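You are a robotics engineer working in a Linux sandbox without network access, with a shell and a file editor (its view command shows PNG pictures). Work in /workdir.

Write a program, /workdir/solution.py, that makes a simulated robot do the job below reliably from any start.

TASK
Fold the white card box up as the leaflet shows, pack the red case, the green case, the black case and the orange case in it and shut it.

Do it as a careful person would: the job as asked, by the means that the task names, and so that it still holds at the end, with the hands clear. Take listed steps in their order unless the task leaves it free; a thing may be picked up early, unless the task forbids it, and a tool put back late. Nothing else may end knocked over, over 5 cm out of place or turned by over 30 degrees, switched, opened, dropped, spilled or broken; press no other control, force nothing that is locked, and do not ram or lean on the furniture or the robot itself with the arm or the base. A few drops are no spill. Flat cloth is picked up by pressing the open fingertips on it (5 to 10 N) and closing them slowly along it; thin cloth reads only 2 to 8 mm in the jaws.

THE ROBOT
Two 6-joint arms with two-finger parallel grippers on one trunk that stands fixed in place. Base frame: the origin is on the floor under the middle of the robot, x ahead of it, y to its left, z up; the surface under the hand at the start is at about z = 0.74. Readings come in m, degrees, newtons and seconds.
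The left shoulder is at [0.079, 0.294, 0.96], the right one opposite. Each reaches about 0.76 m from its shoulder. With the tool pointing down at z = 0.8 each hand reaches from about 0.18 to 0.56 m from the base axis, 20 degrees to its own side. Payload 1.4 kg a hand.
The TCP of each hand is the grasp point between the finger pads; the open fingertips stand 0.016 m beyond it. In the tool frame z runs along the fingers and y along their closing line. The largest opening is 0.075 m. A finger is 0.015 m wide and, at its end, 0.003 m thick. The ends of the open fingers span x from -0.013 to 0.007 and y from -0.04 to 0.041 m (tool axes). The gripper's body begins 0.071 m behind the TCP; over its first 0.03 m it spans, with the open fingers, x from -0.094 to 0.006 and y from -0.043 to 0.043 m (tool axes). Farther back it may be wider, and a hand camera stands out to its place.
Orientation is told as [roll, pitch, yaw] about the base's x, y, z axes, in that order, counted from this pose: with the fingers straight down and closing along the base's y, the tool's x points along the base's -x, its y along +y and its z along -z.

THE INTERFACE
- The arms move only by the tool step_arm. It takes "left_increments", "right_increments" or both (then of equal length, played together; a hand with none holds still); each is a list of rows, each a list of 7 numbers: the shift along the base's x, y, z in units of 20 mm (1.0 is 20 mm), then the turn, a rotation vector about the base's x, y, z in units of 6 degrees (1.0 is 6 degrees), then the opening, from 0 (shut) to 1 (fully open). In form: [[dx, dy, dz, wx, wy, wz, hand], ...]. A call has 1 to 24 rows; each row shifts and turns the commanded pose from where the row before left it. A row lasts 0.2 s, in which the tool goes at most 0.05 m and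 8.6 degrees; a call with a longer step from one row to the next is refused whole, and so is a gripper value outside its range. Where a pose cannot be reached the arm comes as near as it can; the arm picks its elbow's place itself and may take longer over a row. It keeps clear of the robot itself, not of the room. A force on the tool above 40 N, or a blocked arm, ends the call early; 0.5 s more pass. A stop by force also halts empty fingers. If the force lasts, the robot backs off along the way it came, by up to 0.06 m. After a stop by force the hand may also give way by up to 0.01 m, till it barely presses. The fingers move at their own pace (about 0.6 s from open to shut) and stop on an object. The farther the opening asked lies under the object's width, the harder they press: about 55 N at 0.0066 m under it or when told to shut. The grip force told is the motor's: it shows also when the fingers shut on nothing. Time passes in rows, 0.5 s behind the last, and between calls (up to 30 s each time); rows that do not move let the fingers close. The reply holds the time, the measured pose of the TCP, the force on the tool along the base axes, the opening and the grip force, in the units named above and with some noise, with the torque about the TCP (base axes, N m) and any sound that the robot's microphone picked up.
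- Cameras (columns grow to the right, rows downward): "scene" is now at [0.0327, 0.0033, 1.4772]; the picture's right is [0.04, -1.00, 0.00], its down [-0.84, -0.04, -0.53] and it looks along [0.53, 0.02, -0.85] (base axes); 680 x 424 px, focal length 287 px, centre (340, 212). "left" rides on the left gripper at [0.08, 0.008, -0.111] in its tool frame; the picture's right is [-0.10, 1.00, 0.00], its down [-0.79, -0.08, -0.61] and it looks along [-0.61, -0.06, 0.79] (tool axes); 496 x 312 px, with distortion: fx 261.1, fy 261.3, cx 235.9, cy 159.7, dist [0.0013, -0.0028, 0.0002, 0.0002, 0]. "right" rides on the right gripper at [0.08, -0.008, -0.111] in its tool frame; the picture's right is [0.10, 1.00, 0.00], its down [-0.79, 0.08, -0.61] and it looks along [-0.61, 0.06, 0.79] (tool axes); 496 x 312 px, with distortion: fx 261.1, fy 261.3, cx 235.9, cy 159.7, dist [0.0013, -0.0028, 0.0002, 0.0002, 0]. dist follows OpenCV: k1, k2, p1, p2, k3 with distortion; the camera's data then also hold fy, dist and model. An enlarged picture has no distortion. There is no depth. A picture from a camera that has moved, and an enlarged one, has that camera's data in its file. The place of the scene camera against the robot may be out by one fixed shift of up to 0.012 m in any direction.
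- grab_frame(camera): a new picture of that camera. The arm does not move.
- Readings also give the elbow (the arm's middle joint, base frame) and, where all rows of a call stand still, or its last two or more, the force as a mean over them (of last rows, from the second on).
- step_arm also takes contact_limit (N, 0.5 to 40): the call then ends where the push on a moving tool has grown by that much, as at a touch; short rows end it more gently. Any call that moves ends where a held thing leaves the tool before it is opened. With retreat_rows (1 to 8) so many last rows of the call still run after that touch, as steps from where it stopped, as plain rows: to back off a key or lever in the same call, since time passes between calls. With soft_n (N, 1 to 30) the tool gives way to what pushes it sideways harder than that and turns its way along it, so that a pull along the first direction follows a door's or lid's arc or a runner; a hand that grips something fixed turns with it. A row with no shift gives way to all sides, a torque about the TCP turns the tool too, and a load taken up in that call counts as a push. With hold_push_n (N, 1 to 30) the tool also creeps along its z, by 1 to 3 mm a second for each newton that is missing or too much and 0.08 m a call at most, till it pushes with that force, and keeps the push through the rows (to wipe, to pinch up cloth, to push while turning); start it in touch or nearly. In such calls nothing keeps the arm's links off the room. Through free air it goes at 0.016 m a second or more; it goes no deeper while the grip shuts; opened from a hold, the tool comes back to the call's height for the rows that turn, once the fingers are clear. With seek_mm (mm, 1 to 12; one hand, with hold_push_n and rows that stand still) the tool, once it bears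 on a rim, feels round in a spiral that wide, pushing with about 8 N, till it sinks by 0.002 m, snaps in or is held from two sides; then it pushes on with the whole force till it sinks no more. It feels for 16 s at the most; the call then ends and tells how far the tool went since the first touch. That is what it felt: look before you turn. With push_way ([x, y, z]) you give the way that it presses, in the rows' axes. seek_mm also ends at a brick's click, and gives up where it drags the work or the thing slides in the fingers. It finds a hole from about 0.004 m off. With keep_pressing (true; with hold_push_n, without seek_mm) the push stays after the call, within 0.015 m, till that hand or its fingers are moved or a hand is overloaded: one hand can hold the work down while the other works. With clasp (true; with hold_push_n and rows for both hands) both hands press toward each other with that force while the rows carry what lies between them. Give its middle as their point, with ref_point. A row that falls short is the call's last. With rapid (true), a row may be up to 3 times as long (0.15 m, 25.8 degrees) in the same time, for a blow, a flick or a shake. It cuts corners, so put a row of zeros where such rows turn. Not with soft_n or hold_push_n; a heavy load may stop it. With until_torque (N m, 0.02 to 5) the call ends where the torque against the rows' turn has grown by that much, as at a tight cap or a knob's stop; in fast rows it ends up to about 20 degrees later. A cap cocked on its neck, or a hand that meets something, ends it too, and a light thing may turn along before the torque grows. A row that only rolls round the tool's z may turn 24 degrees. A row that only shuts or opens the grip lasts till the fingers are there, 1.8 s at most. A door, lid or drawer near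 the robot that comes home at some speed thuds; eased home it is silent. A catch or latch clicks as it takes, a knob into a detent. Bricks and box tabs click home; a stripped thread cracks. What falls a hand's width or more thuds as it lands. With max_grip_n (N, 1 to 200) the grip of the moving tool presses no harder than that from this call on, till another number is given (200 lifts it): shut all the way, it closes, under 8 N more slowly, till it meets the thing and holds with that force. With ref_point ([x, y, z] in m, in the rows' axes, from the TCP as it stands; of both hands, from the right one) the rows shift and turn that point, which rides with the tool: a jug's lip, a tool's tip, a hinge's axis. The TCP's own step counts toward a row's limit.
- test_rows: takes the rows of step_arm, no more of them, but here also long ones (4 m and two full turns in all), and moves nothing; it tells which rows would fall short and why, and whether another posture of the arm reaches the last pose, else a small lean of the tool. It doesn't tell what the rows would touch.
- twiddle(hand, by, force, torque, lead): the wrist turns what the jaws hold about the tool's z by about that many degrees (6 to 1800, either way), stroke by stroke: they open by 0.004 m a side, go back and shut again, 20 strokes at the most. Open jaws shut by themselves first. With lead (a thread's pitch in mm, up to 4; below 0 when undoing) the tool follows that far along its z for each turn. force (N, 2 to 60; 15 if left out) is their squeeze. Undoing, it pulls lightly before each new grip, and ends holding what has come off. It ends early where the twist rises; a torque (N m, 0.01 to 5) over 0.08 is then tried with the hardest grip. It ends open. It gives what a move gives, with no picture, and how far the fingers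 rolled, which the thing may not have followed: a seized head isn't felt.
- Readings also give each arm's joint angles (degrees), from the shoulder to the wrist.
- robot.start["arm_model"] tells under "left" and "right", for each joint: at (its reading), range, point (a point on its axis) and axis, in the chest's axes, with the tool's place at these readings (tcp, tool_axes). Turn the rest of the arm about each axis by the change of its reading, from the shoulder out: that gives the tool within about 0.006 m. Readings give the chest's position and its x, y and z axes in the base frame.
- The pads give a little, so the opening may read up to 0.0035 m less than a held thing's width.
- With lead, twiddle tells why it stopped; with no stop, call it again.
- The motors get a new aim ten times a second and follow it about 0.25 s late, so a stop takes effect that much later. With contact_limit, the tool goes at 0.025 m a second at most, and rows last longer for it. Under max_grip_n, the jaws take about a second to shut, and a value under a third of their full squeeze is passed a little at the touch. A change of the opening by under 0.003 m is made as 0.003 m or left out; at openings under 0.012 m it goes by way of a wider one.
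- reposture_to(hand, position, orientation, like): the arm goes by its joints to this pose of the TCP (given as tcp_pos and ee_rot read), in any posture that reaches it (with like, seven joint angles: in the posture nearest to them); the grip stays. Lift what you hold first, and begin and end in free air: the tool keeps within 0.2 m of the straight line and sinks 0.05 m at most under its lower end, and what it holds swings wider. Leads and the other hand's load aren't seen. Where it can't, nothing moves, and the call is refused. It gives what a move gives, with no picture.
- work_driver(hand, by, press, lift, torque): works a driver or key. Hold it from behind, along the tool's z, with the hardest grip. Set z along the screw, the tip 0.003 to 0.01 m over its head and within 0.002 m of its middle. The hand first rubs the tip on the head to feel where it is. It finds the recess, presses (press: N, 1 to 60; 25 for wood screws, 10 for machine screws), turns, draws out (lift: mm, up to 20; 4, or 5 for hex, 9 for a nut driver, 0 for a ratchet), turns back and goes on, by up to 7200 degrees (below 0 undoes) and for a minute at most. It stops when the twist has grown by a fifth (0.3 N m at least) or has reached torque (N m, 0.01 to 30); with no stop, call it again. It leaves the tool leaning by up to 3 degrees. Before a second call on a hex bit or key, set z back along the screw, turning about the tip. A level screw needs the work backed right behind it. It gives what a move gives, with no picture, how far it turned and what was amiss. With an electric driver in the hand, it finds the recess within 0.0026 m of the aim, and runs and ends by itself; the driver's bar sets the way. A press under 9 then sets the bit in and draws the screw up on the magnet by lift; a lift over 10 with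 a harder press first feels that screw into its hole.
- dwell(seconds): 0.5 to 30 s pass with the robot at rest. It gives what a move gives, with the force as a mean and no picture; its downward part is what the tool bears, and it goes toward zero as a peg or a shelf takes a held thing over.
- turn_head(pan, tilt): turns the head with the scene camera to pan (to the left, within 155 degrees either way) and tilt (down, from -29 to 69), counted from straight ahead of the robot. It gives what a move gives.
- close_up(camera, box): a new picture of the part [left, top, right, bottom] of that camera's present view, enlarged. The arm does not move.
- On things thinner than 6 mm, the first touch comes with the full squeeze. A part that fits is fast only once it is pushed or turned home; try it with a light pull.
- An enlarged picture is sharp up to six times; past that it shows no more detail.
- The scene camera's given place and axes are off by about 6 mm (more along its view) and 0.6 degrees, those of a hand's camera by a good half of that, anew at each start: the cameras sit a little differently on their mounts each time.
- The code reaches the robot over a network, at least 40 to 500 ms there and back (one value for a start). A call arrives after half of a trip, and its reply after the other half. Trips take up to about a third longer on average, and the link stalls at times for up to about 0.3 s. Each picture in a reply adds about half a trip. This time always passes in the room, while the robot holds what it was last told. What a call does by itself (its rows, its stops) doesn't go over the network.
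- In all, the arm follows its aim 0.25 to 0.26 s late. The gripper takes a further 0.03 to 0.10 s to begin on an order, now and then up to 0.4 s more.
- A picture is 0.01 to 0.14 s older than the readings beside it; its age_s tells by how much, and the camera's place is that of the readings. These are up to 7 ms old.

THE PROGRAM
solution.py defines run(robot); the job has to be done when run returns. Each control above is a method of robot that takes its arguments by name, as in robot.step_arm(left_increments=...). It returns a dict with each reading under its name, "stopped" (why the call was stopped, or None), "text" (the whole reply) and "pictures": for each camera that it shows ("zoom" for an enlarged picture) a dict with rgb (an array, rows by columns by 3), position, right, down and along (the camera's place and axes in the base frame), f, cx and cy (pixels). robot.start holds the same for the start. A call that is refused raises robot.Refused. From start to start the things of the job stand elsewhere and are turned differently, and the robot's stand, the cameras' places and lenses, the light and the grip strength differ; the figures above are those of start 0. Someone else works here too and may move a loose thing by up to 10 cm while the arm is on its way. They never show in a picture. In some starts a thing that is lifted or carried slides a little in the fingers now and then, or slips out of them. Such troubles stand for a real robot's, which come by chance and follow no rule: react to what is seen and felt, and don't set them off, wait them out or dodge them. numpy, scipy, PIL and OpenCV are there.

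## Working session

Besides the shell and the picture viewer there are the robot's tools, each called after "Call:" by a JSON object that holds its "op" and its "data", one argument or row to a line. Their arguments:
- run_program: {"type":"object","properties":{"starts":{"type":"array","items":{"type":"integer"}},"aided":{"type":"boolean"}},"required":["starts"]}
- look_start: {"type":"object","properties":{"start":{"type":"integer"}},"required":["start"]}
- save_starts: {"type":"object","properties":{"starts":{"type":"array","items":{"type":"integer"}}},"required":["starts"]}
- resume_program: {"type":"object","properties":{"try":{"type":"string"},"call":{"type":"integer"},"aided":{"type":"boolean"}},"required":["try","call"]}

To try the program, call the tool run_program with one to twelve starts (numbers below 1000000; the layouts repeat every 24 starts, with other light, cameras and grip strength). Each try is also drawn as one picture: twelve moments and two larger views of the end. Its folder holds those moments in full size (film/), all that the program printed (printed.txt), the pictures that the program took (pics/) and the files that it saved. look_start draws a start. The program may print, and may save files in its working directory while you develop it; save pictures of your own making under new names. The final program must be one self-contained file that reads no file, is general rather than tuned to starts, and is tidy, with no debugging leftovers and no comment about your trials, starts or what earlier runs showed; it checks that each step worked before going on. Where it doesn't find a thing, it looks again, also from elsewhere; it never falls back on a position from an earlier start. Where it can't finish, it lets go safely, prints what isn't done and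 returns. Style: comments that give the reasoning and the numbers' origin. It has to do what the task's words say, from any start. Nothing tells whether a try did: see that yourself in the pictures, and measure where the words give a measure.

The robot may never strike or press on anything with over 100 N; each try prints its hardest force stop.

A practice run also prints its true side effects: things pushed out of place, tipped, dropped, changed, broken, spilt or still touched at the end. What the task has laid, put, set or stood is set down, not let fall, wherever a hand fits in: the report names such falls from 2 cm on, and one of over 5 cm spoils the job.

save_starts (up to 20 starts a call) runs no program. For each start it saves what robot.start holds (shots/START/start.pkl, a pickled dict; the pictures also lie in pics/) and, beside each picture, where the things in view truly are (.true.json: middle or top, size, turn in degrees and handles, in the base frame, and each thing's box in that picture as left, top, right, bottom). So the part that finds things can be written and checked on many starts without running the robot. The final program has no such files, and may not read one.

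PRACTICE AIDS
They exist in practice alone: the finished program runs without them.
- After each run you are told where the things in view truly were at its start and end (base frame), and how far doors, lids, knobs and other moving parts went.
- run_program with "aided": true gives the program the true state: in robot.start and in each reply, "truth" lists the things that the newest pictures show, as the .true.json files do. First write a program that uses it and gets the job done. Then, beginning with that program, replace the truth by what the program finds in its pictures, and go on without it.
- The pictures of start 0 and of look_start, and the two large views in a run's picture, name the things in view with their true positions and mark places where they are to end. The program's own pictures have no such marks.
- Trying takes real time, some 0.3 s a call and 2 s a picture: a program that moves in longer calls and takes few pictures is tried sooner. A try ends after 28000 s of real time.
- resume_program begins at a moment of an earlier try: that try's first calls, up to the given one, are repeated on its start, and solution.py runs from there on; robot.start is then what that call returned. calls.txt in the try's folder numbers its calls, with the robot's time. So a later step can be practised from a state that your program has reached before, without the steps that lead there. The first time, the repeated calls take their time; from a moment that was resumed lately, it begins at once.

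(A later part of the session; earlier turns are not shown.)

View /workdir/pics/m1033.png

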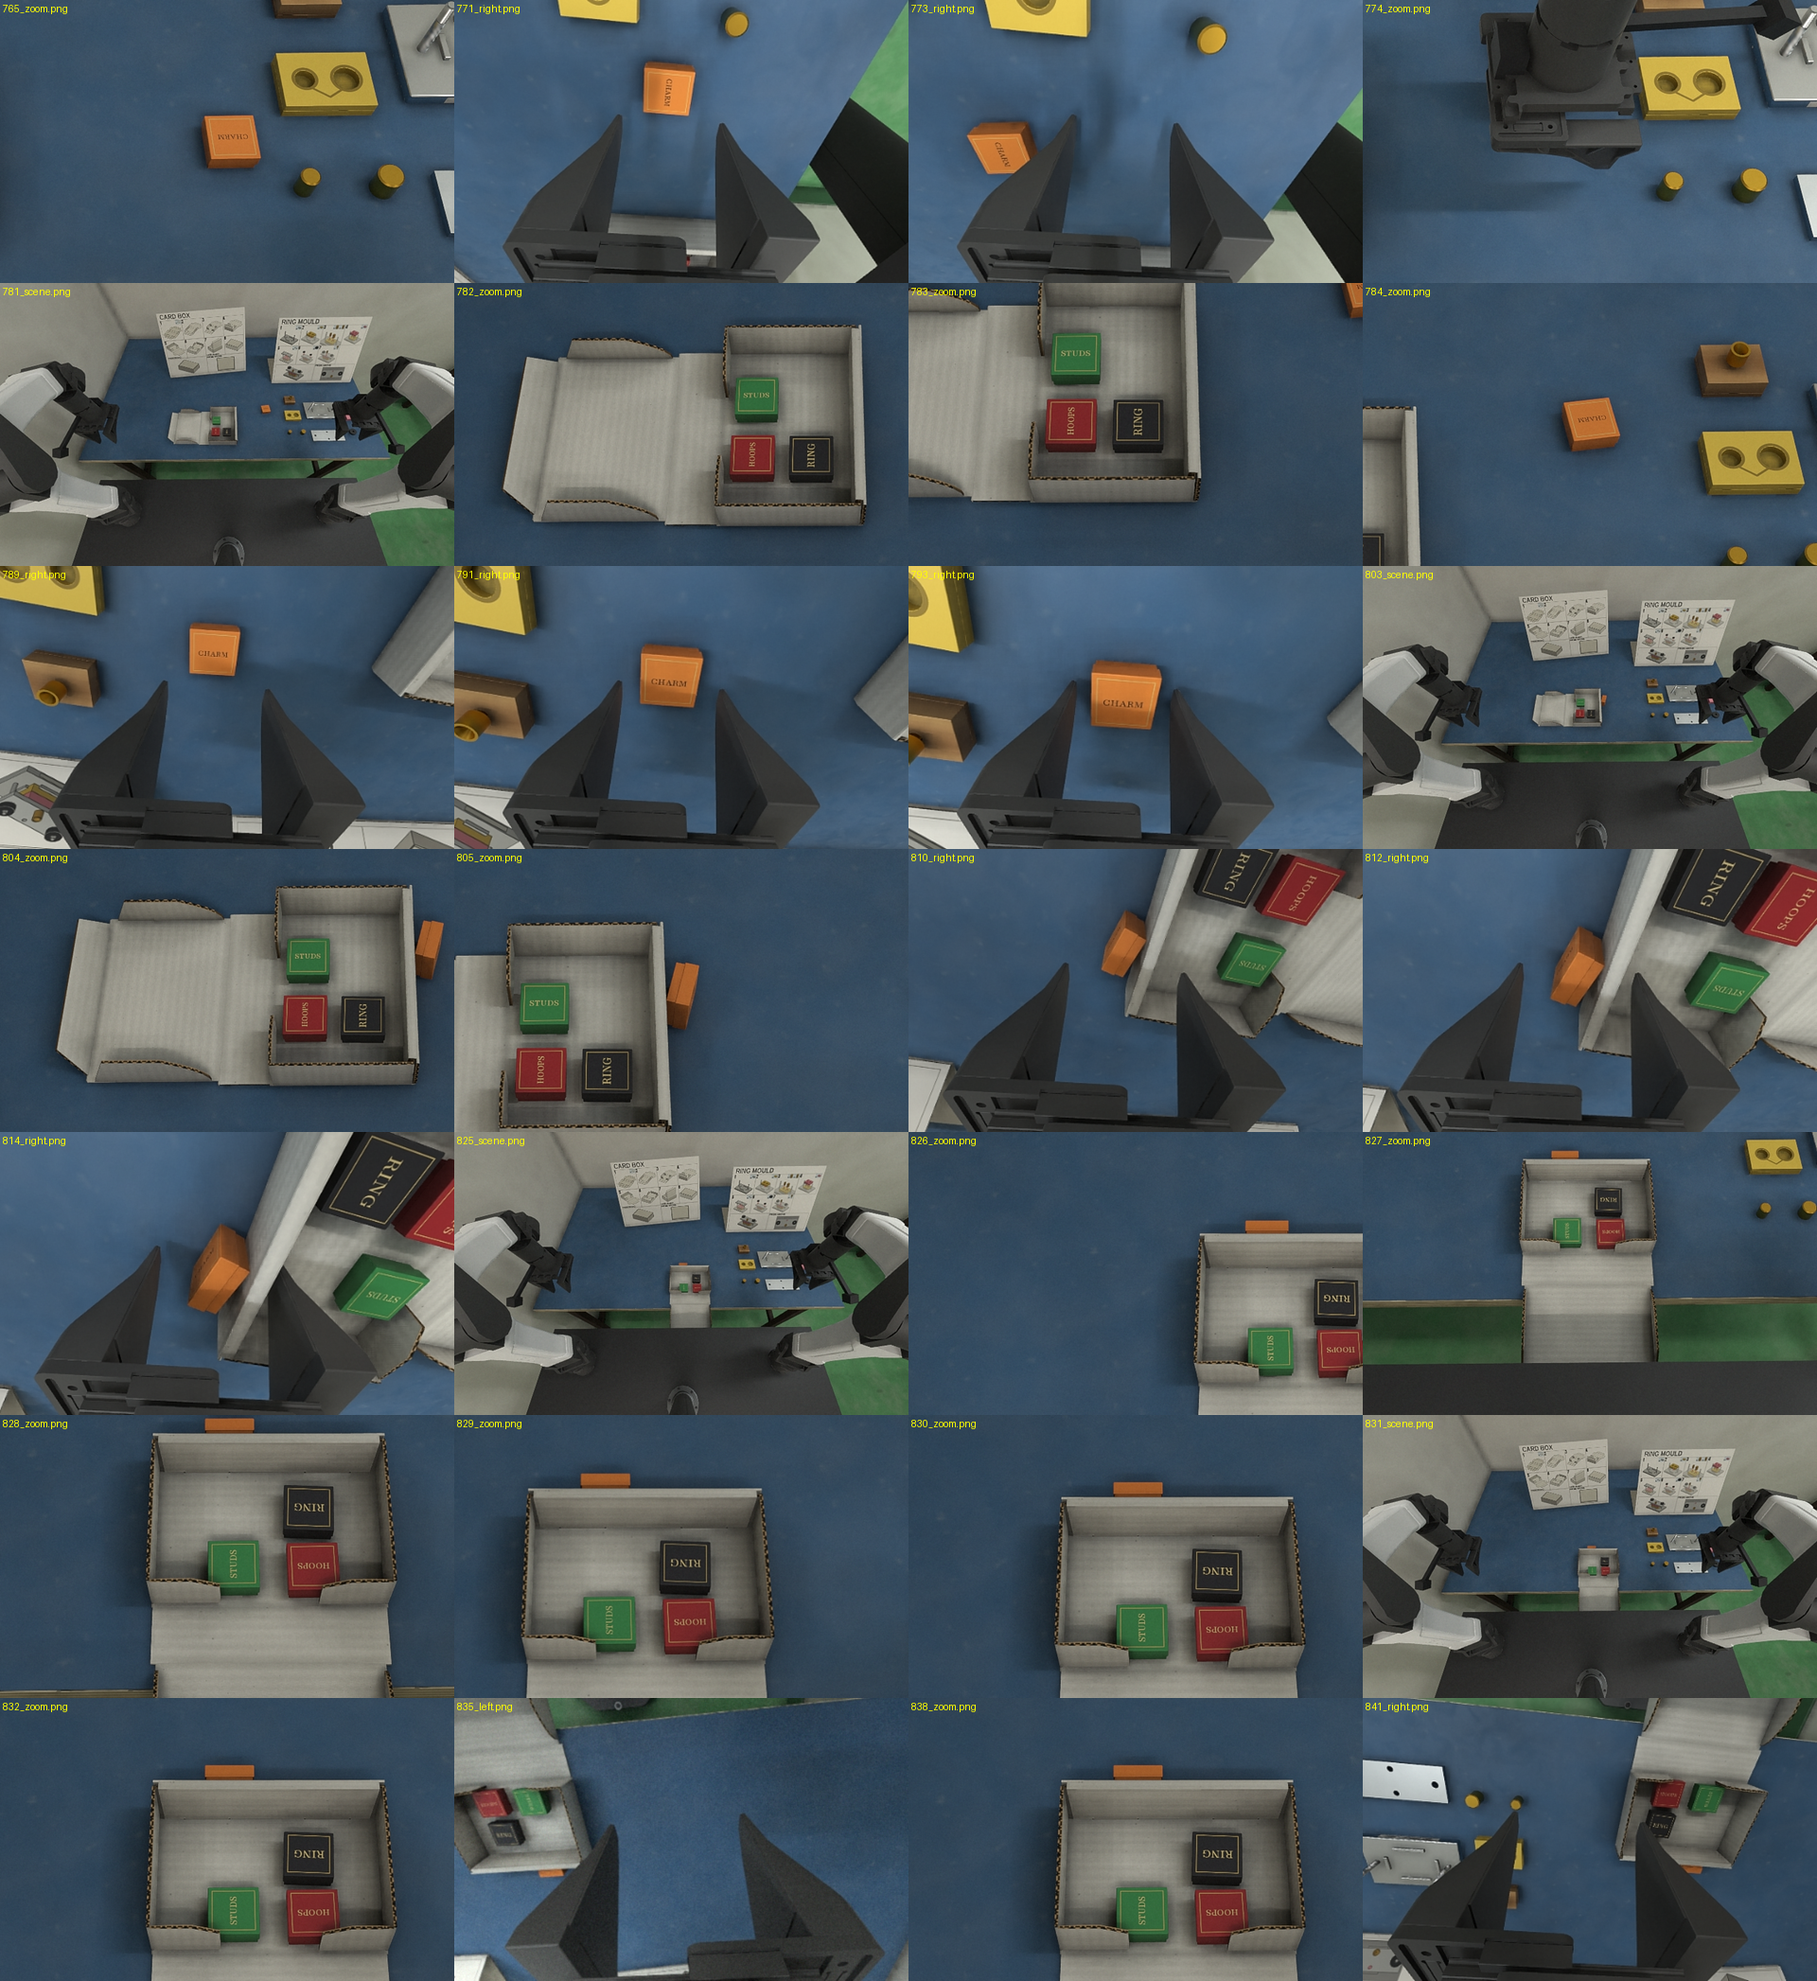

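```bash
cd /workdir && cat src/e_sight.py | sed -n '130,289p'
```

```text
        for guess in guesses[1:]:
            if not 0.25 < sum(self.misfit(*best)) < 20:
                break
            best = max(best, self.match(box, [guess], free), key=lambda fit: self.score(*fit))
        return best


# ---------------------------------------------------------------- seeing the cases
# Sizes and colours are measured on pictures. Colours are shares of red, green and blue, once the
# picture is balanced on the table's colour.

CASE, CASE_HEIGHT = 0.038, 0.018
TABLE_COLOUR = np.array([0.29, 0.41, 0.57])
SHARES = {"red": (0.585, 0.205, 0.21), "green": (0.24, 0.47, 0.29),
          "black": (0.33, 0.33, 0.34), "orange": (0.53, 0.315, 0.155)}
CUBE = np.array([(x, y, z) for z in (1, 0) for x, y in ((-.5, -.5), (-.5, .5), (.5, .5), (.5, -.5))])


class Case(Frame):
    """A case that lies flat, or stands on a narrow face."""

    def __init__(self, x, y, yaw, base=0.0, standing=False):
        super().__init__(x, y, yaw, base)
        self.standing, self.period = standing, np.pi if standing else np.pi / 2
        self.corners = self(CUBE * ((CASE_HEIGHT, CASE, CASE) if standing else (CASE, CASE, CASE_HEIGHT)))

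    def rim(self):
        """Points round its top."""
        return np.insert(rim_points(self.corners[:4, :2], 0.006, 0.004, 0)[0], 2, self.corners[0, 2], axis=1)


def likeness(rgb, table_colour, name, tint=0.0, dark=1.22):
    """From 0 to 1, how much each pixel looks like this case; its sides take a tint from the table.

    The black case shares its hue with the card, so its channels must also add up to less than dark.
    """
    rgb = rgb / table_colour * TABLE_COLOUR
    total = rgb.sum(-1) + 1e-3
    off, bluer = rgb / total[..., None] - SHARES[name], TABLE_COLOUR / TABLE_COLOUR.sum() - SHARES[name]
    off = np.linalg.norm(off - np.clip(off @ bluer / (bluer @ bluer), -tint / 2, tint)[..., None] * bluer, axis=-1)
    return np.clip(2.2 - off / 0.035, 0, 1) * (np.clip(5.5 - 5 * total / dark, 0, 1) if name == "black" else 1)


def search_case(view, name, front):
    """The middles of the likeliest patches of this colour and of a case's size, beyond the table's front edge."""
    cell, found = 0.002, []
    x, y = np.arange(front - 0.005, 0.9, cell), np.arange(-0.54, 0.54, cell)
    like = likeness(view.top_view(x, y, TABLE + 0.012), view.table_colour, name)
    radius = np.hypot(*np.mgrid[-18:19, -18:19]) * cell
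    disc, ring = radius < 0.018, (radius > 0.03) & (radius < 0.036)
    pattern = disc / disc.sum() - 1.2 * ring / ring.sum()     # the colour within the case's edges, none beyond its corners
    match = cv2.filter2D(like.astype(np.float32), -1, pattern, borderType=cv2.BORDER_CONSTANT)
    for _ in range(5):
        _, score, _, (j, i) = cv2.minMaxLoc(match)
        if score > 0.3:
            found.append((x[i], y[j], TABLE))
        cv2.circle(match, (j, i), 16, 0, -1)
    return np.reshape(found, (-1, 3))


def fit_case(view, name, guess):
    """The place and turn of a case, or None if it isn't about where it is guessed to be."""
    def drawing(x):
        corners = view.pixel(Case(*x, guess.base, guess.standing).corners) - 0.5
        hull = cv2.convexHull(np.round(corners * 16).astype(np.int32))
        return cv2.fillConvexPoly(np.zeros(view.rgb.shape[:2], np.uint8), hull, 1, shift=4)

    # The gold print is filled in, and what lies over 25 mm from the expected outline is left out.
    # In the box the black case's channels add up to 0.65, those of the darkest card to 0.85.
    size = np.linalg.norm(view.pixel(guess(0.001, 0, 0)) - view.pixel(guess(0, 0.001, 0))) / np.sqrt(2)
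    x = np.array([guess.x, guess.y, guess.yaw])
    like = likeness(view.smooth, view.table_colour, name, 0.25, 0.79 if guess.base else 1.22)
    like = cv2.morphologyEx(like * grown(drawing(x), int(25 * size)), cv2.MORPH_CLOSE, np.ones((int(3 * size) | 1,) * 2))
    parts, count = ndi.label(ndi.binary_fill_holes(like > 0.5))
    if count == 0:
        return None
    patch = (parts == np.argmax(ndi.sum(drawing(x), parts, range(1, count + 1))) + 1).astype(np.float32)
    x = align(lambda x: drawing(x) - patch, x, [0.001, 0.001, 1e-6], (6, 6, 4))
    x[2] = min(np.arange(0, guess.period, rad(10)), key=lambda yaw: abs(drawing([*x[:2], yaw]) - patch).sum())
    x = align(lambda x: drawing(x) - patch, x, [0.001, 0.001, 0.04], (3, 2, 1, 1))
    wrong = abs(drawing(x) - patch).sum() / max(drawing(x).sum(), 1)
    log('    fit', name, 'standing' * guess.standing, Frame(*x), round(wrong, 2))  #dev
    x[2] = guess.yaw + wrap(x[2] - guess.yaw, guess.period)
    return Case(*x, guess.base, guess.standing) if wrong < 0.22 and drawing(x).any() else None


def see_again(view, name, case, least):
    """A case near its known place, or None.

    Where a wall or a finger spoils its outline, the right colour on the least share of its top will do.
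    """
    grid = np.array(list(product(np.linspace(0.13, 0.87, 7), repeat=2)))
    top = case.corners[0] + grid @ (case.corners[[1, 3]] - case.corners[0])
    share = likeness(view.colour(view.pixel(top)[None]), view.table_colour, name, 0.25).mean()
    log('    share', round(share, 2))  #dev
    return fit_case(view, name, case) or (case if share > least else None)


def off_middle(view, name, middle, along):
    """How far a case's top lies from where its middle should be, along a level line that leads away from the camera.

    The far edge tells. Blurred, it looks 3 +- 1.5 mm lower than it is, which counts the more the flatter the view.
    """
    steps, ray = np.arange(0, 0.04, 0.001), middle - view.place
    lanes = np.outer([-0.006, 0, 0.006], np.cross(along, [0, 0, 1]))
    points = middle - [0, 0, 0.003] + np.outer(steps, along) + lanes[:, None]
    like = likeness(view.colour(view.pixel(points)), view.table_colour, name, 0.25, 1.0)
    off, doubt = steps[np.cumsum(like.mean(0) - 0.2).argmax()] - CASE / 2, 0.0015 * abs(ray @ along / ray[2])
    return np.sign(off) * np.clip(abs(off) - doubt, 0, 0.012) if like.mean() > 0.05 else 0.0


# ---------------------------------------------------------------- seeing what else is there

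def bare_table(view, x, y):
    """The cells of a grid that show the table: the largest blue patch."""
    top = view.top_view(x, y, TABLE)
    parts, _ = ndi.label((blueness(top) > 0.15) & (top[..., 2] > top[..., 1]))
    if not parts.any():
        raise Trouble("the table is not to be seen")
    return parts == np.bincount(parts[parts > 0]).argmax()


def table_ends(view):
    """How far the table reaches on each hand's side. A wall may stand there."""
    x, y = np.arange(0.2, 0.8, 0.005), np.arange(-0.8, 0.8, 0.005)
    y = y[bare_table(view, x, y).sum(0) > 10]
    return {h: (y * SIDE[h]).max(initial=0.45) for h in HANDS}


class Surroundings:
    """Where the table is bare or holds only the box and the cases, and what stands on the rest."""

    CELL = 0.005

    def __init__(self, view, box, angles, cases):
        x, y = np.arange(0.05, 0.95, self.CELL), np.arange(-0.62, 0.62, self.CELL)
        self.corner = np.array([x[0], y[0]])

        def cell(points):
            return (view.ground(points, TABLE)[:, :2] - self.corner)[:, ::-1] / self.CELL

        table = bare_table(view, x, y)
        ours = draw_box(table.shape, view.place, cell, box, angles)
        for case in cases:
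            cv2.circle(ours, tuple(cell(case.corners).mean(0).round().astype(int).tolist()), 6, 1, -1)
        bare = table | (grown(ours, 3) > 0)
        self.front = x[np.argmax(table[:, abs(y) < 0.4].mean(1) > 0.25)]    # the table's edge; card may hang over it
        bare[x < self.front + 0.015] = True
        taken = cv2.morphologyEx(1 - bare.astype(np.uint8), cv2.MORPH_OPEN, np.ones((2, 2))) > 0
        self.free = ndi.distance_transform_edt(~taken) * self.CELL
        # A thing can be no taller than its picture allows: the point above its rim must be taken too.
        rim = np.argwhere(taken & (grown(~taken, 1) > 0))[::2] * self.CELL + self.corner
        points = np.vstack([np.c_[rim, np.full(len(rim), TABLE + z)] for z in (0.008, 0.03, 0.055, 0.08, 0.11)])
        in_reach = (abs(points[:, 1] + 0.02) < 0.48) & (points[:, 0] < 0.82)
        self.points = points[in_reach & (self.clearance(view.ground(points, TABLE)) < 0.004)]

    def clearance(self, points):
        """How far each point is from where the table is taken, seen from above."""
        i, j = ((np.atleast_2d(points)[:, :2] - self.corner) / self.CELL).T
        return ndi.map_coordinates(self.free, [i, j], order=1)
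```

```bash
cd /workdir && cat src/g_plan.py
```

```text
# ---------------------------------------------------------------- keeping clear

NOTHING = np.zeros((0, 3))
# Balls along the upper arm, forearm and wrist: shares of the six joints' points, then the radius.
LINK_BALLS = np.array([[0, .4, .6, 0, 0, 0, .04], [0, 0, 1, 0, 0, 0, .05], [0, 0, .8, .2, 0, 0, .04],
                       [0, 0, .6, .4, 0, 0, .04], [0, 0, .4, .6, 0, 0, .045], [0, 0, .2, .8, 0, 0, .055],
                       [0, 0, 0, 1, 0, 0, .055], [0, 0, 0, .5, .5, 0, .055], [0, 0, 0, 0, 1, 0, .055]])
# One hand's tool and its key waypoints, the other hand's hold, and the flight that takes both there.
Plan = namedtuple("Plan", "tool work hold paths")


def other(hand):
    return HANDS[hand == "left"]


def apart(a, b):
    """The least distance between two sets of balls."""
    return (np.linalg.norm(a[0][:, :, None] - b[0][:, None], axis=3) - a[1][:, None] - b[1]).min()


def finger_room(way, points):
    """About how far the nearest of these points is from the hand, by the gripper's given sizes."""
    if len(points) == 0:
        return 1.0
    x, y, z = ((points - way.p) @ way.R).T
    y, back = abs(y) - way.gap / 2, -z
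    thickness = np.interp(back, [0, 0.028, 0.08], [0.002, 0.007, 0.025])
    finger = np.max([z, x - 0.007, (-0.005 - back - x) * 0.7, -0.09 - x, y - thickness, -y], axis=0)
    body = np.max([0.085 - back, x - 0.01, -0.096 - x, y - 0.04], axis=0)
    camera = np.linalg.norm(np.c_[x - 0.08, y + way.gap / 2, z + 0.127], axis=1) - 0.026
    return min(finger.min(), body.min(), camera.min())


def tool_at(point, R, gap=0.0, finger=0, push=(0, 0, 0)):
    """The waypoint that puts the lowest corner of a fingertip (0: of both, shut) at a point."""
    corner = np.array([-0.006 * np.clip(R[2, 0] / 0.1, -1, 1), finger * gap / 2, 0])
    return Way(point - R @ corner, R, gap, push)


def ranked(options, least=0):
    """The options whose first entry, a score, is above least; the best first.

    Scores are margins in metres, less small costs for awkward poses that only decide between near equals.
    """
    return sorted((option for option in options if option[0] > least), key=lambda option: -option[0])


def best_of(options):
    """The best option, without its score."""
    for _, *choice in ranked(options):
        return choice
    raise Trouble("there is no room for the hands")


class Hands(Eyes):
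    """Moves from place to place, and the hold on the box."""

    def __init__(self, robot):
        super().__init__(robot)
        self.box, self.angles, self.cases, self.around = None, dict.fromkeys(PANELS, 0.0), {}, None
        self.walls = dict.fromkeys(HANDS, 0.45)     # free room on each side; till it is seen, the arms' own width
        self.tries = Counter()                      # how often each step has been begun
        self.used = Counter()                       # and how often the present one with each pose of the hand
        self.wary = 0.0                             # margin added for a place that the box has yet to be brought to

    def balls(self, hand, *ways):
        """Centres and radii of balls round the arm at these waypoints, the fingers' ends left out.

        There are two sets of centres: the true pose, and the command, which lies beyond it under
        a push. The robot's own check for self-contact goes by the command.
        """
        arm, true, told, radii = self.arm[hand], [], [], []
        for way in ways:
            g = way.gap * 500   # in mm and tool axes: the gripper's body, the camera and its stalk, then each finger
            on_tool = np.array([(-45, 0, -112, 50), (-45, 0, -150, 38), (80, 0, -127, 24), (35, 0, -125, 14)] + [
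                ball for s in (1, -1) for ball in
                [(-10, s * (g + 3), -25, 16), (-22, s * (g + 8), -55, 28), (-40, s * (g + 8), -95, 32)]]) / 1000
            q = arm.joints(way.p, way.R)
            if q is None:
                raise Trouble(f"the {hand} arm is too short")
            for found, angles, shift in ((true, q + arm.offset, arm.shift), (told, q + bending(hand, q, way.push), 0)):
                joints, _, p, R = chain(hand, angles)
                found.append(np.vstack([p + on_tool[:, :3] @ R.T, LINK_BALLS[:, :6] @ joints]) + shift)
            radii.append(np.r_[on_tool[:, 3], LINK_BALLS[:, 6]])
        return np.array([np.vstack(true), np.vstack(told)]), np.concatenate(radii)

    def room(self, hand, ways, points=NOTHING, above=0.025):
        """The least margin (m) to joint limits, the robot's plate, the wall, these points, and a height above the table."""
        least = min(self.arm[hand].spare(w.p, w.R) - 2 for w in ways) * 0.002   # a degree counts as 2 mm
        for way in ways:
            if least < self.wary:
                break
            centres, radii = self.balls(hand, way)
            # The plate that carries the shoulders reaches out to x = 0.155 and up to z = 0.895.
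            plate = np.hypot(np.maximum(centres[..., 0] - 0.155, 0), np.maximum(centres[..., 2] - 0.895, 0)) - radii
            table = (centres[0, :, 2] - radii)[:4] - TABLE - above
            wall = self.off_wall(hand, centres, radii)
            least = min(least, plate.min(), table.min(), wall, finger_room(way, points) + self.wary)
        return least - self.wary

    def off_wall(self, hand, centres, radii):
        return self.walls[hand] - 0.025 - (centres[0, :, 1] * SIDE[hand] + radii).max()

    def berth(self, hand):
        """Where a hand waits, out of the head camera's way."""
        return Way((0.27, min(0.4, self.walls[hand] - 0.12) * SIDE[hand], 0.93), DOWN, self.arm[hand].goal.gap)

    def obstacles(self, leave=(), changes={}):
        """Points on what stands up of the box, and on the other things near it."""
        near = self.around.points[np.linalg.norm(self.around.points - self.box.origin, axis=1) < 0.42]
        return np.vstack([self.box(standing_edges({**self.angles, **changes}, leave)), near])

    def swing(self, hand, a, b):
        """Waypoints from a to b with the joints turning evenly."""
        arm = self.arm[hand]
        qa, qb = arm.joints(a.p, a.R), arm.joints(b.p, b.R)
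        if qa is None or qb is None:
            return [b]
        count = int(deg(abs(qb - qa).max()) / 4) + 1
        ways = []
        for t in np.arange(1, count + 1) / count:
            p, R = arm.true(qa + t * (qb - qa))
            p[2] = max(p[2], a.p[2] + t * (b.p[2] - a.p[2]))
            ways.append(self.drawn_in(hand, Way(p, R, a.gap + t * (b.gap - a.gap))))
        return ways

    def drawn_in(self, hand, way):
        """The waypoint, brought nearer to the shoulder if the arm is too short for it, and kept off the wall."""
        arm, inward = self.arm[hand], unit([0.06 - way.p[0], 0.3 * SIDE[hand] - way.p[1], 0])
        for near in (way.moved(k * 0.005 * inward) for k in range(24)):
            if arm.spare(near.p, near.R) > 1:
                clear = near.moved(0, min(self.off_wall(hand, *self.balls(hand, near)), 0) * SIDE[hand], 0)
                return clear if arm.spare(clear.p, clear.R) > 1 else near
        return way

    def raised(self, hand, way):
        """The same pose, above the box and the other things."""
        height = TABLE + max(0.085, standing_edges(self.angles)[:, 2].max(initial=0) + 0.035)
        return self.drawn_in(hand, way.moved(0, 0, max(height - way.p[2], 0)))

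    def routes(self, hand, start, end):
        """Ways up, across and down: direct, drawn aside, and by the parking place."""
        first, last = self.raised(hand, start), self.raised(hand, end)
        aside = [self.raised(hand, w.moved(0, 0.06 * SIDE[hand], 0)) for w in (first, last)]
        for stops in ([], aside, [self.berth(hand)]):
            if all(self.arm[hand].spare(w.p, w.R) > 0 for w in stops):
                across = [w for a, b in zip([first] + stops, stops + [last]) for w in self.swing(hand, a, b)]
                yield [first] + across + [end.moved(0, 0, 0)]

    def flights(self, ends):
        """Paths that take one hand or both to their waypoints, together or in turn: the roomiest first."""
        options = {h: self.routes(h, self.arm[h].goal, ends[h]) if h in ends else [[self.arm[h].goal]] for h in HANDS}
        options = [[(route, [self.balls(h, w) for w in route], min([self.room(h, [w]) for w in route[1:-2:2]] + [0.0]))
                    for route in routes if all(self.arm[h].joints(w.p, w.R) is not None for w in route)]
                   for h, routes in options.items()]
        found = []
        for (left, left_balls, left_room), (right, right_balls, right_room) in product(*options):
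            n, m = len(left), len(right)
            together, steps = np.linspace((0, 0), (n - 1, m - 1), max(n, m)).round().T, np.arange(n + m - 1)
            orders = [together, (steps, steps - n + 1), (steps - m + 1, steps)]
            for i, k in orders[:3 if len(ends) == 2 else 1]:
                i, k = np.clip(i, 0, n - 1).astype(int), np.clip(k, 0, m - 1).astype(int)
                gaps = [apart(left_balls[a], right_balls[b]) for a, b in zip(i[::2], k[::2])]
                tight = np.sum(np.maximum(0.05 - np.array(gaps), 0) ** 2)
                paths = {"left": [left[a] for a in i], "right": [right[b] for b in k]}
                found.append((10 * tight - left_room - right_room + 2e-4 * len(i), {h: paths[h] for h in ends}))
        return [paths for _, paths in sorted(found, key=lambda option: option[0])]

    def allowed(self, paths, then):
        """Ask the robot whether it would pass through these poses, each hand a little nearer to the other."""
        rows = {}
        try:
            for h, path in paths.items():
                count = min(len(path), 24 - len(then.get(h, [])))
                ways = [path[i] for i in np.linspace(0, len(path) - 1, count).round().astype(int)] + then.get(h, [])
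                nearer = (0.003 + self.wary) * bool(then)
                rows[h + "_increments"] = self.arm[h].trial_rows(ways, [0, -nearer * SIDE[h], 0])
            text = self.robot.test_rows(**rows)["text"]
        except (self.robot.Refused, Trouble):
            return False
        if "fall short" in text: log('      ', text[:200].replace('\n', ' '))  #dev
        return "fall short" not in text

    def flight(self, ends, then={}, tries=8):
        """The first of the flights that the robot allows, along with the work that is to follow; or None."""
        return next((paths for paths in self.flights(ends)[:tries] if self.allowed(paths, then)), None)

    def fly(self, ends):
        paths = self.flight(ends)
        if paths is None:
            raise Trouble("there is no free way for the arms")
        self.travel(paths)

    def reach(self, options):
        """Fly to the start of the best of these options (score, hand, waypoints) that the robot allows."""
        for _, hand, ways in ranked(options)[:12]:
            paths = self.flight({hand: ways[0]}, {hand: ways}, 2)
            if paths:
                self.travel(paths)
                return hand, ways
        raise Trouble("there is no room for the hands")

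    def park(self, hands=HANDS):
        """Out of the way. If no flight is free, the hands rise by what a swing may sink, and swing there."""
        ends = {h: self.berth(h) for h in hands}
        away = {h: end for h, end in ends.items() if np.linalg.norm(self.arm[h].goal.p - end.p) > 0.02}
        paths = away and self.flight(away)
        if paths:
            self.travel(paths)
        for h in [] if paths else away:
            self.adrift.add(h)
            with suppress(Trouble):
                self.move({h: self.drawn_in(h, self.raised(h, self.arm[h].goal).moved(0, 0, 0.05))})
        for h in 2 * list(hands):   # one hand may have to clear the way for the other
            if h in self.adrift and self.arm[h].pose()[0][2] > TABLE + 0.08:
                self.swing_to(h, ends[h])

    def holds(self, hand, spots, force, points=None):
        """Poses for pressing on one of these spots of the card, each with its margin and a cost."""
        points = self.obstacles() if points is None else points
        poses = product(enumerate(spots), range(-120, 121, 30), (-35, -20, 0, 20, 35), (-25, -12, 0, 15))
        for (rank, spot), yaw, roll, pitch in poses:
            way = tool_at(self.box(*spot, CARD), from_angles(roll, pitch, yaw), push=(0, 0, -force * self.firmness))
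            margin = min(self.room(hand, [way], points), self.on_table(way.p))
            yield margin, 2e-5 * np.hypot(roll, pitch) + 0.001 * rank, way

    def on_table(self, point):
        """The margin of a fingertip at this point to the table's front edge."""
        return point[0] - self.around.front - 0.012 - self.wary

    def team_up(self, tools, holds):
        """Join the best tools (score, tool, work) of each hand with the other hand's holds that keep clear of the work.

        A tool that has failed twice gives way to one that is nearly as good.
        """
        tools, options = [(score * 0.7 ** (self.used[tool.key] // 2), tool, work) for score, tool, work in tools], []
        for hand in HANDS:
            best = ranked(option for option in tools if option[1].hand == hand)[:2]
            usable = [(margin, cost, way, self.balls(other(hand), way))
                      for margin, cost, way in (holds(other(hand)) if best else ()) if margin > 0]
            for score, tool, work in best:
                busy, pairs = self.balls(hand, *work), []
                for margin, cost, way, there in usable:
                    gap = apart(there, busy) - self.wary
                    if gap > 0:
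                        pairs.append((score + min(margin, gap, 0.015) + 0.05 * min(gap, 0.05) - cost, tool, work, way))
                options += ranked(pairs, -1)[:3]
        return self.confirm(options)

    def confirm(self, options):
        """The best of the options (score, tool, work, hold) that the robot itself would go through."""
        for _, tool, work, hold in ranked(options, -1)[:8]:
            ends = {tool.hand: work[0].moved(0, 0, 0.01), other(tool.hand): hold.moved(0, 0, 0.012)}
            paths = self.flight(ends, {tool.hand: work, other(tool.hand): [hold] * len(work)}, 2)
            if paths:
                log('  plan', round(_, 4), tool.hand, {k: v for k, v in vars(tool).items() if k in ('flip', 'lean', 'pitch')})  #dev
                return Plan(tool, work, hold, paths)
        raise Trouble("there is no room for the hands")

    def check_box(self):
        """Has the box stayed where it was seen? If not, the table shows inside its outline."""
        view = self.look_at(self.box(extent(self.angles)))
        showing = Sight(view).misfit(self.box, self.angles)[0]
        log('  check', round(showing, 2))  #dev
        if showing > 1.5:       # a good fit gives next to nothing
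            raise Trouble("the box has been moved")

    def take_hold(self, plan):
        """Both hands to the work; one then presses the box on the table with its shut fingers."""
        hand = other(plan.tool.hand)
        self.travel(plan.paths)
        self.settle([hand])
        self.check_box()
        self.move({hand: [plan.hold.moved(0, 0, 0), plan.hold]}, step=0.005)

    def let_go(self, hand):
        """Ease the push off before lifting, so that the arm doesn't spring away."""
        self.move({hand: [Way(), self.arm[hand].goal.moved(0, 0, 0.01)]})
```

```bash
cd /workdir && cat src/f_eyes.py | sed -n 1,60p; cat src/z_dev.py; for i in 0 1 2 3; do echo "--- x$i"; cat src/x$i.py; done; ls; ls dev
```

```text
# ---------------------------------------------------------------- cameras and their calibration

APEX = np.array([[0.006, 0.0385, -0.0005], [0.006, -0.0385, -0.0005]])   # open fingertips in a hand picture


class Eyes(Body):
    """The body with its cameras."""

    def __init__(self, robot):
        super().__init__(robot)
        self.mount = {}                     # place and axes of each hand's camera on its tool
        for h in HANDS:
            view, (p, R) = View(robot.start["pictures"][h]), self.arm[h].told
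            self.mount[h] = ((view.place - p) @ R, R.T @ view.axes)
        self.scene_error = np.zeros(6)      # shift and turn of the head's camera against its data
        self.overview = None                # the head's last whole picture
        self.table_colour = {camera: 255 * TABLE_COLOUR for camera in HANDS + ("scene",)}

    def look(self, camera, box=None):
        """A new picture, or an enlarged part of one, with its camera where it truly is."""
        if box is None:
            view = View(self.robot.grab_frame(camera=camera)["pictures"][camera])
        else:
            view = View(self.robot.close_up(camera=camera, box=[int(b) for b in box])["pictures"]["zoom"])
        # Colours are judged against the table's; a picture without table takes that camera's last one.
        table = view.smooth[(blueness(view.smooth) > 0.2) & (view.smooth[..., 2] > view.smooth[..., 1])]
        if len(table) > 3000:
            self.table_colour[camera] = np.median(table, axis=0)
        view.table_colour = self.table_colour[camera]
        if camera == "scene":
            view.place, view.axes = view.place + self.scene_error[:3], turn(self.scene_error[3:]) @ view.axes
            if box is None:
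                self.overview = view
        else:
            p, R = self.arm[camera].pose()
            view.place, view.axes = p + R @ self.mount[camera][0], R @ self.mount[camera][1]
        return view

    def look_at(self, points, border=6):
        """An enlarged scene picture that holds these points."""
        uv = self.overview.pixel(np.atleast_2d(points))
        size = np.array(self.overview.rgb.shape[1::-1])
        middle, half = (uv.min(0) + uv.max(0)) / 2, (uv.max(0) - uv.min(0)) / 2 + border
        half = size * np.clip((half / size).max(), 1 / 12, 0.5)     # it is sharp up to six times
        middle = np.clip(middle, half, size - half)
        return self.look("scene", np.r_[middle - half, middle + half])

    def see_fingertips(self, hand, view, blank):
        """The directions to both open fingertips in a hand's camera, if they stand before white card."""
        expected = (APEX - self.mount[hand][0]) @ self.mount[hand][1]
        behind = blank.local(view.ground(view.place + expected @ view.axes.T, TABLE))
        if min(cv2.pointPolygonTest(OUTLINE.astype(np.float32), tuple(p[:2]), True) for p in behind) < 0.015:
            return None
        view = self.look(hand, (140, 100, 340, 225))
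        expected = expected[:, :2] / expected[:, 2:]
        found = [finger_apex(view, uv) for uv in expected * view.f + view.centre]
        if any(uv is None for uv in found):
            return None

import pickle, glob, sys, time
from PIL import Image
np.set_printoptions(precision=2, suppress=True, linewidth=200)
PEEK = ()
class Tap:
    def __init__(s, robot, n=0):
        s._r = robot; s.n = n; s.start = robot.start; s.Refused = robot.Refused; s.truth = robot.start.get('truth'); s.t = 0
    def __getattr__(s, name):
        f = getattr(s._r, name)
        def g(**k):
            s.n += 1
            r = f(**k)
            if r.get('pictures'): s.truth = r.get('truth')
            s.t = r.get('time', s.t)
            for line in r.get('text', '').split('\n'):
                if 'heard' in line or 'click' in line: log('   <<', s.n, name, line[:100])
            return r
        return g
def checkpoint(j, name):
    d = {k: v for k, v in j.__dict__.items() if k not in ('robot', 'crease', 'reply')}
    pickle.dump((j.robot.n, plainify(d)), open(f'ck_{name}.pkl', 'wb'))
def plainify(o):
    if type(o).__name__ in ('Arm', 'Way', 'Frame', 'Case', 'View', 'Surroundings'): return {'__c': type(o).__name__, 'd': plainify({k: v for k, v in o.__dict__.items() if k != 'smooth'})}
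    if type(o) is dict: return {k: plainify(v) for k, v in o.items()}
    if isinstance(o, (list, tuple)): return type(o)(plainify(v) for v in o)
    return o
def revive(o):
    if type(o) is dict and '__c' in o:
        c = globals()[o['__c']]; x = c.__new__(c); x.__dict__.update(revive(o['d']))
        if o['__c'] == 'View': x.smooth = cv2.GaussianBlur(x.rgb.astype(np.float32), (0, 0), 0.7)
        if o['__c'] == 'Frame': x.__dict__.setdefault('base', 0.)
        return x
    if type(o) is dict: return {k: revive(v) for k, v in o.items()}
    if isinstance(o, (list, tuple)): return type(o)(revive(v) for v in o)
    return o
def restore(robot, run, name):
    n, d = pickle.load(open(glob.glob(f'/workdir/runs/{run}*/ck_{name}.pkl')[0], 'rb'))
    j = Job.__new__(Job); j.robot = Tap(robot, n); j.__dict__.update(revive(d)); j.__dict__.setdefault('table_colour', {c: 255 * TABLE_COLOUR for c in HANDS + ('scene',)}); j.__dict__.setdefault('adrift', set()); j.__dict__.setdefault('firmness', 1.0); j.__dict__.setdefault('used', Counter()); j.__dict__.setdefault('calibrated', True); j.__dict__.setdefault('clicked', j.angles['front wall'] == 90)
    j.cases = {k: c if isinstance(c, Case) else Case(c.x, c.y, c.yaw, c.base) for k, c in j.cases.items()}
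    for a in j.arm.values(): a.__dict__.setdefault('laden', False)
    if 'walls' not in j.__dict__: j.walls = table_ends(j.overview)
    log('walls', j.walls)
    return j
def snap(j, what):
    j.q = getattr(j, 'q', 0) + 1
    Image.fromarray((j.look(what) if isinstance(what, str) else j.look_at(what, 20)).rgb).save(f'q{j.q:02d}.png')
TRUE = {n: 'white card box ' + n.replace('wing', 'lid wing').replace('flap', 'lid flap') for n in PANELS}
def true_box(t):
    b = [o for o in t if o['name'] == 'white card box'][0]
    yaw = rad(b['yaw'] + 90); P = []; Q = []
    for n in ('left side', 'right side', 'front wall', 'back wall'):
        for o in t:
            if o['name'] == TRUE[n]: P.append(PANELS[n][1][:2]); Q.append(o['pivot'][:2])
    P = np.array(P + [[0, 0]]); Q = np.array(Q + [b['centre'][:2]])
    f = least_squares(lambda x: np.r_[(P @ rot_z(x[2])[:2, :2].T + x[:2] - Q).ravel(), (x[2] - yaw) * .06], [*b['centre'][:2], yaw]).x
    return Frame(*f), b['tilt']
def short(n): return ''.join(w[0] for w in n.split()) if ' ' in n else n
def true_angles(j): return {n: o['now'] for n in PANELS for o in j.robot.truth or [] if o['name'] == TRUE[n] and 'now' in o}
def log(*a):
    with open('log.txt', 'a') as f: print(*a, file=f)
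def trace(j, c, level=1):
    if level == 2: c = j.crease
    a = j.arm[c.hand]
    log('    ' * level, short(c.name), c.hand[0], (np.array(c.finger(a)) * 1000).round(), 'miss', (a.miss() @ c.site.R * 1000).round(), 'sh', round(c.shift * 1000, 1), round(c.table * 1000, 1), 'push', (a.goal.push @ c.site.R)[::2].round(1), 'gap', round(a.gap * 1000, 1))
def peek(j, name):
    if PEEK is not True and not any(p in name for p in PEEK): return
    j.k = getattr(j, 'k', 0) + 1
    v = j.look_at(j.box(PANELS[name][1] + np.array([[.07, .07, 0], [-.07, -.07, .05]])), 0); Image.fromarray(v.rgb).save(f'p{j.k:02d}.png')
    log('        peek', j.k, ' '.join(f"{short(n)}={a:.0f}" for n, a in true_angles(j).items() if abs(a) > .5))
Body.peek = peek; Body.trace = trace
def keep(j, v, box, angles, *misfit):
    j.s = getattr(j, 's', 0) + 1
    Image.fromarray(v.rgb).save(f's{j.s:02d}.png')
    pickle.dump(plainify(dict(view=v, box=box, angles=angles, truth=j.robot.truth, prior=(j.box, j.guesses(), sorted(j.loose)))), open(f's{j.s:02d}.pkl', 'wb'))
    t = true_angles(j); e = ''
    if any(o['name'] == 'white card box' for o in j.robot.truth or []):
        b = true_box(j.robot.truth)[0]; e = np.array([(box.x - b.x) * 1000, (box.y - b.y) * 1000, deg(wrap(box.yaw - b.yaw))]).round(1)
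    log(f' s{j.s}', box, e, np.round(misfit, 2), ' '.join(f"{short(n)}={angles[n]:.0f}" + (f"/{t[n]:.0f}" if n in t and abs(t[n] - angles[n]) > 2.5 else '') for n in PANELS if angles[n] and n in j.loose or abs(t.get(n, 0) - angles[n]) > 4))
class Stop(Exception): pass
STOP = None
def report(j, steps):
    j.p = getattr(j, 'p', 0) + 1
    checkpoint(j, j.p)
    log(f'P{j.p} call {j.robot.n} t {j.robot.t:.0f} cpu {time.process_time():.0f}:', steps[:1], j.tries[steps[0]] if steps else '')
    if STOP and STOP(j, steps): raise Stop()
_print = print
def print(*a, **k):
    _print(*a, **k)
    if 'file' not in k: log('!!', *a)
_run = run
def wall(j, tag=''):
    j.look_at(j.box(PANELS['wall top'][1] + np.array([[.05, .05, 0], [-.05, -.05, .05]])), 0)
    t = true_angles(j); a = [t.get(n, np.nan) for n in WALL]
    log('        wall', tag, a, 'edge', round(1000 * folded('inner wall', np.array([[-.1515, 0, 0]]), dict(zip(WALL, a)))[0, 2], 1))
def stop_info(j, stop):
    a, b = (j.balls(h, Way(*j.arm[h].pose(), j.arm[h].gap)) for h in HANDS)
    d = np.linalg.norm(a[0][0][:, None] - b[0][0], axis=2) - a[1][:, None] - b[1]
    log('   near', [(*map(int, np.unravel_index(k, d.shape)), round(d.flat[k] * 1000)) for k in np.argsort(d.ravel())[:3]], [(j.box.local(j.arm[h].pose()[0]) * 1000).round() for h in HANDS])
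    if 'blocked' in stop or 'force' in stop:
        snap(j, np.vstack([a[0][0][:10], b[0][0][:10]])); snap(j, 'left'); snap(j, 'right')
--- x0
PEEK = ('front wall', 'back wall')
def run(robot):
    _run(Tap(robot))
--- x1
FIRST = 0.055; CHECK = False
def run(robot):
    global PEEK, STOP
    PEEK = ('front wall',)
    STOP = lambda j, steps: steps and steps[0] in WALL and j.tries[steps[0]] > 0
    j = restore(robot, '136_start1007', 12)
    try: j.work()
    except Stop: pass
--- x2
PEEK = ('front wall', 'back wall')
def run(robot):
    global STOP
    STOP = lambda j, steps: steps[0] == 'right wing' or j.tries[steps[0]] > 3
    try: _run(Tap(robot))
    except Stop: pass
--- x3
def run(robot):
    r = Tap(robot); j = Job(r); L, Rt = j.arm['left'], j.arm['right']
    def st(tag):
        d = r.dwell(seconds=0.6)
        for a in j.arm.values(): a.read(d)
        log(tag, 'R force', Rt.force, Rt.told[0].round(4).tolist(), 'L', L.force, L.told[0].round(4).tolist())
    j.travel({'right': Way((0.27, -0.16, 0.80), DOWN, 0), 'left': Way((0.33, 0.42, 0.78), DOWN, 0)})
    j.move({'right': [Way((0.27, -0.16, 0.742)), Way((0.27, -0.16, 0.74), push=(0, 0, -22))]}, step=0.005); st('pressed')
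    j.adrift.add('left'); j.realign(); st('left repostured')
    d = r.step_arm(left_increments=[[0, 0, 2, 0, 0, 0, 0]] * 12); log(d['stopped'], d['text'][:300]); st('left out of reach')
    j.adrift.add('left'); j.realign(); st('left repostured')
    d = r.step_arm(left_increments=[[0, 0, -.4, 0, 0, 0, 0]] * 14, contact_limit=6); log(d['stopped'], d['text'][:300]); st('left contact')
    r.step_arm(right_increments=[[0, 0, 1, 0, 0, 0, 0]] * 5); st('right up 100')
__pycache__
dev
final.sh
final_120.py
final_132.py
final_135.py
final_149.py
hold
lg.sh
ll.sh
log.txt
mk.sh
mont.py
old
pics
runs
shots
sm.sh
solution.py
src
src_ctx10
src_ctx11
src_ctx12
src_ctx13
src_ctx14
src_ctx16
src_ctx17
src_ctx7
start0
cal10.pkl
e1.py
e2.py
e3.py
earplace.py
earstat.py
ed.py
fake.py
kin.py
lib.py
lint.py
probe_s.pkl
rect.npy
rob.py
slot.py
t1.py
t2.py
t_black.py
t_black2.py
t_blk.py
t_cal.py
t_cal2.py
t_cal3.py
t_cal4.py
t_cal5.py
t_cal6.py
t_cal7.py
t_cal8.py
t_col.py
t_fit.py
t_kp.py
t_probe.py
t_probe2.py
t_pry.py
t_rect.py
t_s10.py
t_see.py
t_sight.py
t_sight2.py
t_sight3.py
t_slide.py
t_slot.py
t_tip.py
t_wall.py
tops.py
vis.py
x1_kink.py
x1_look.py
```

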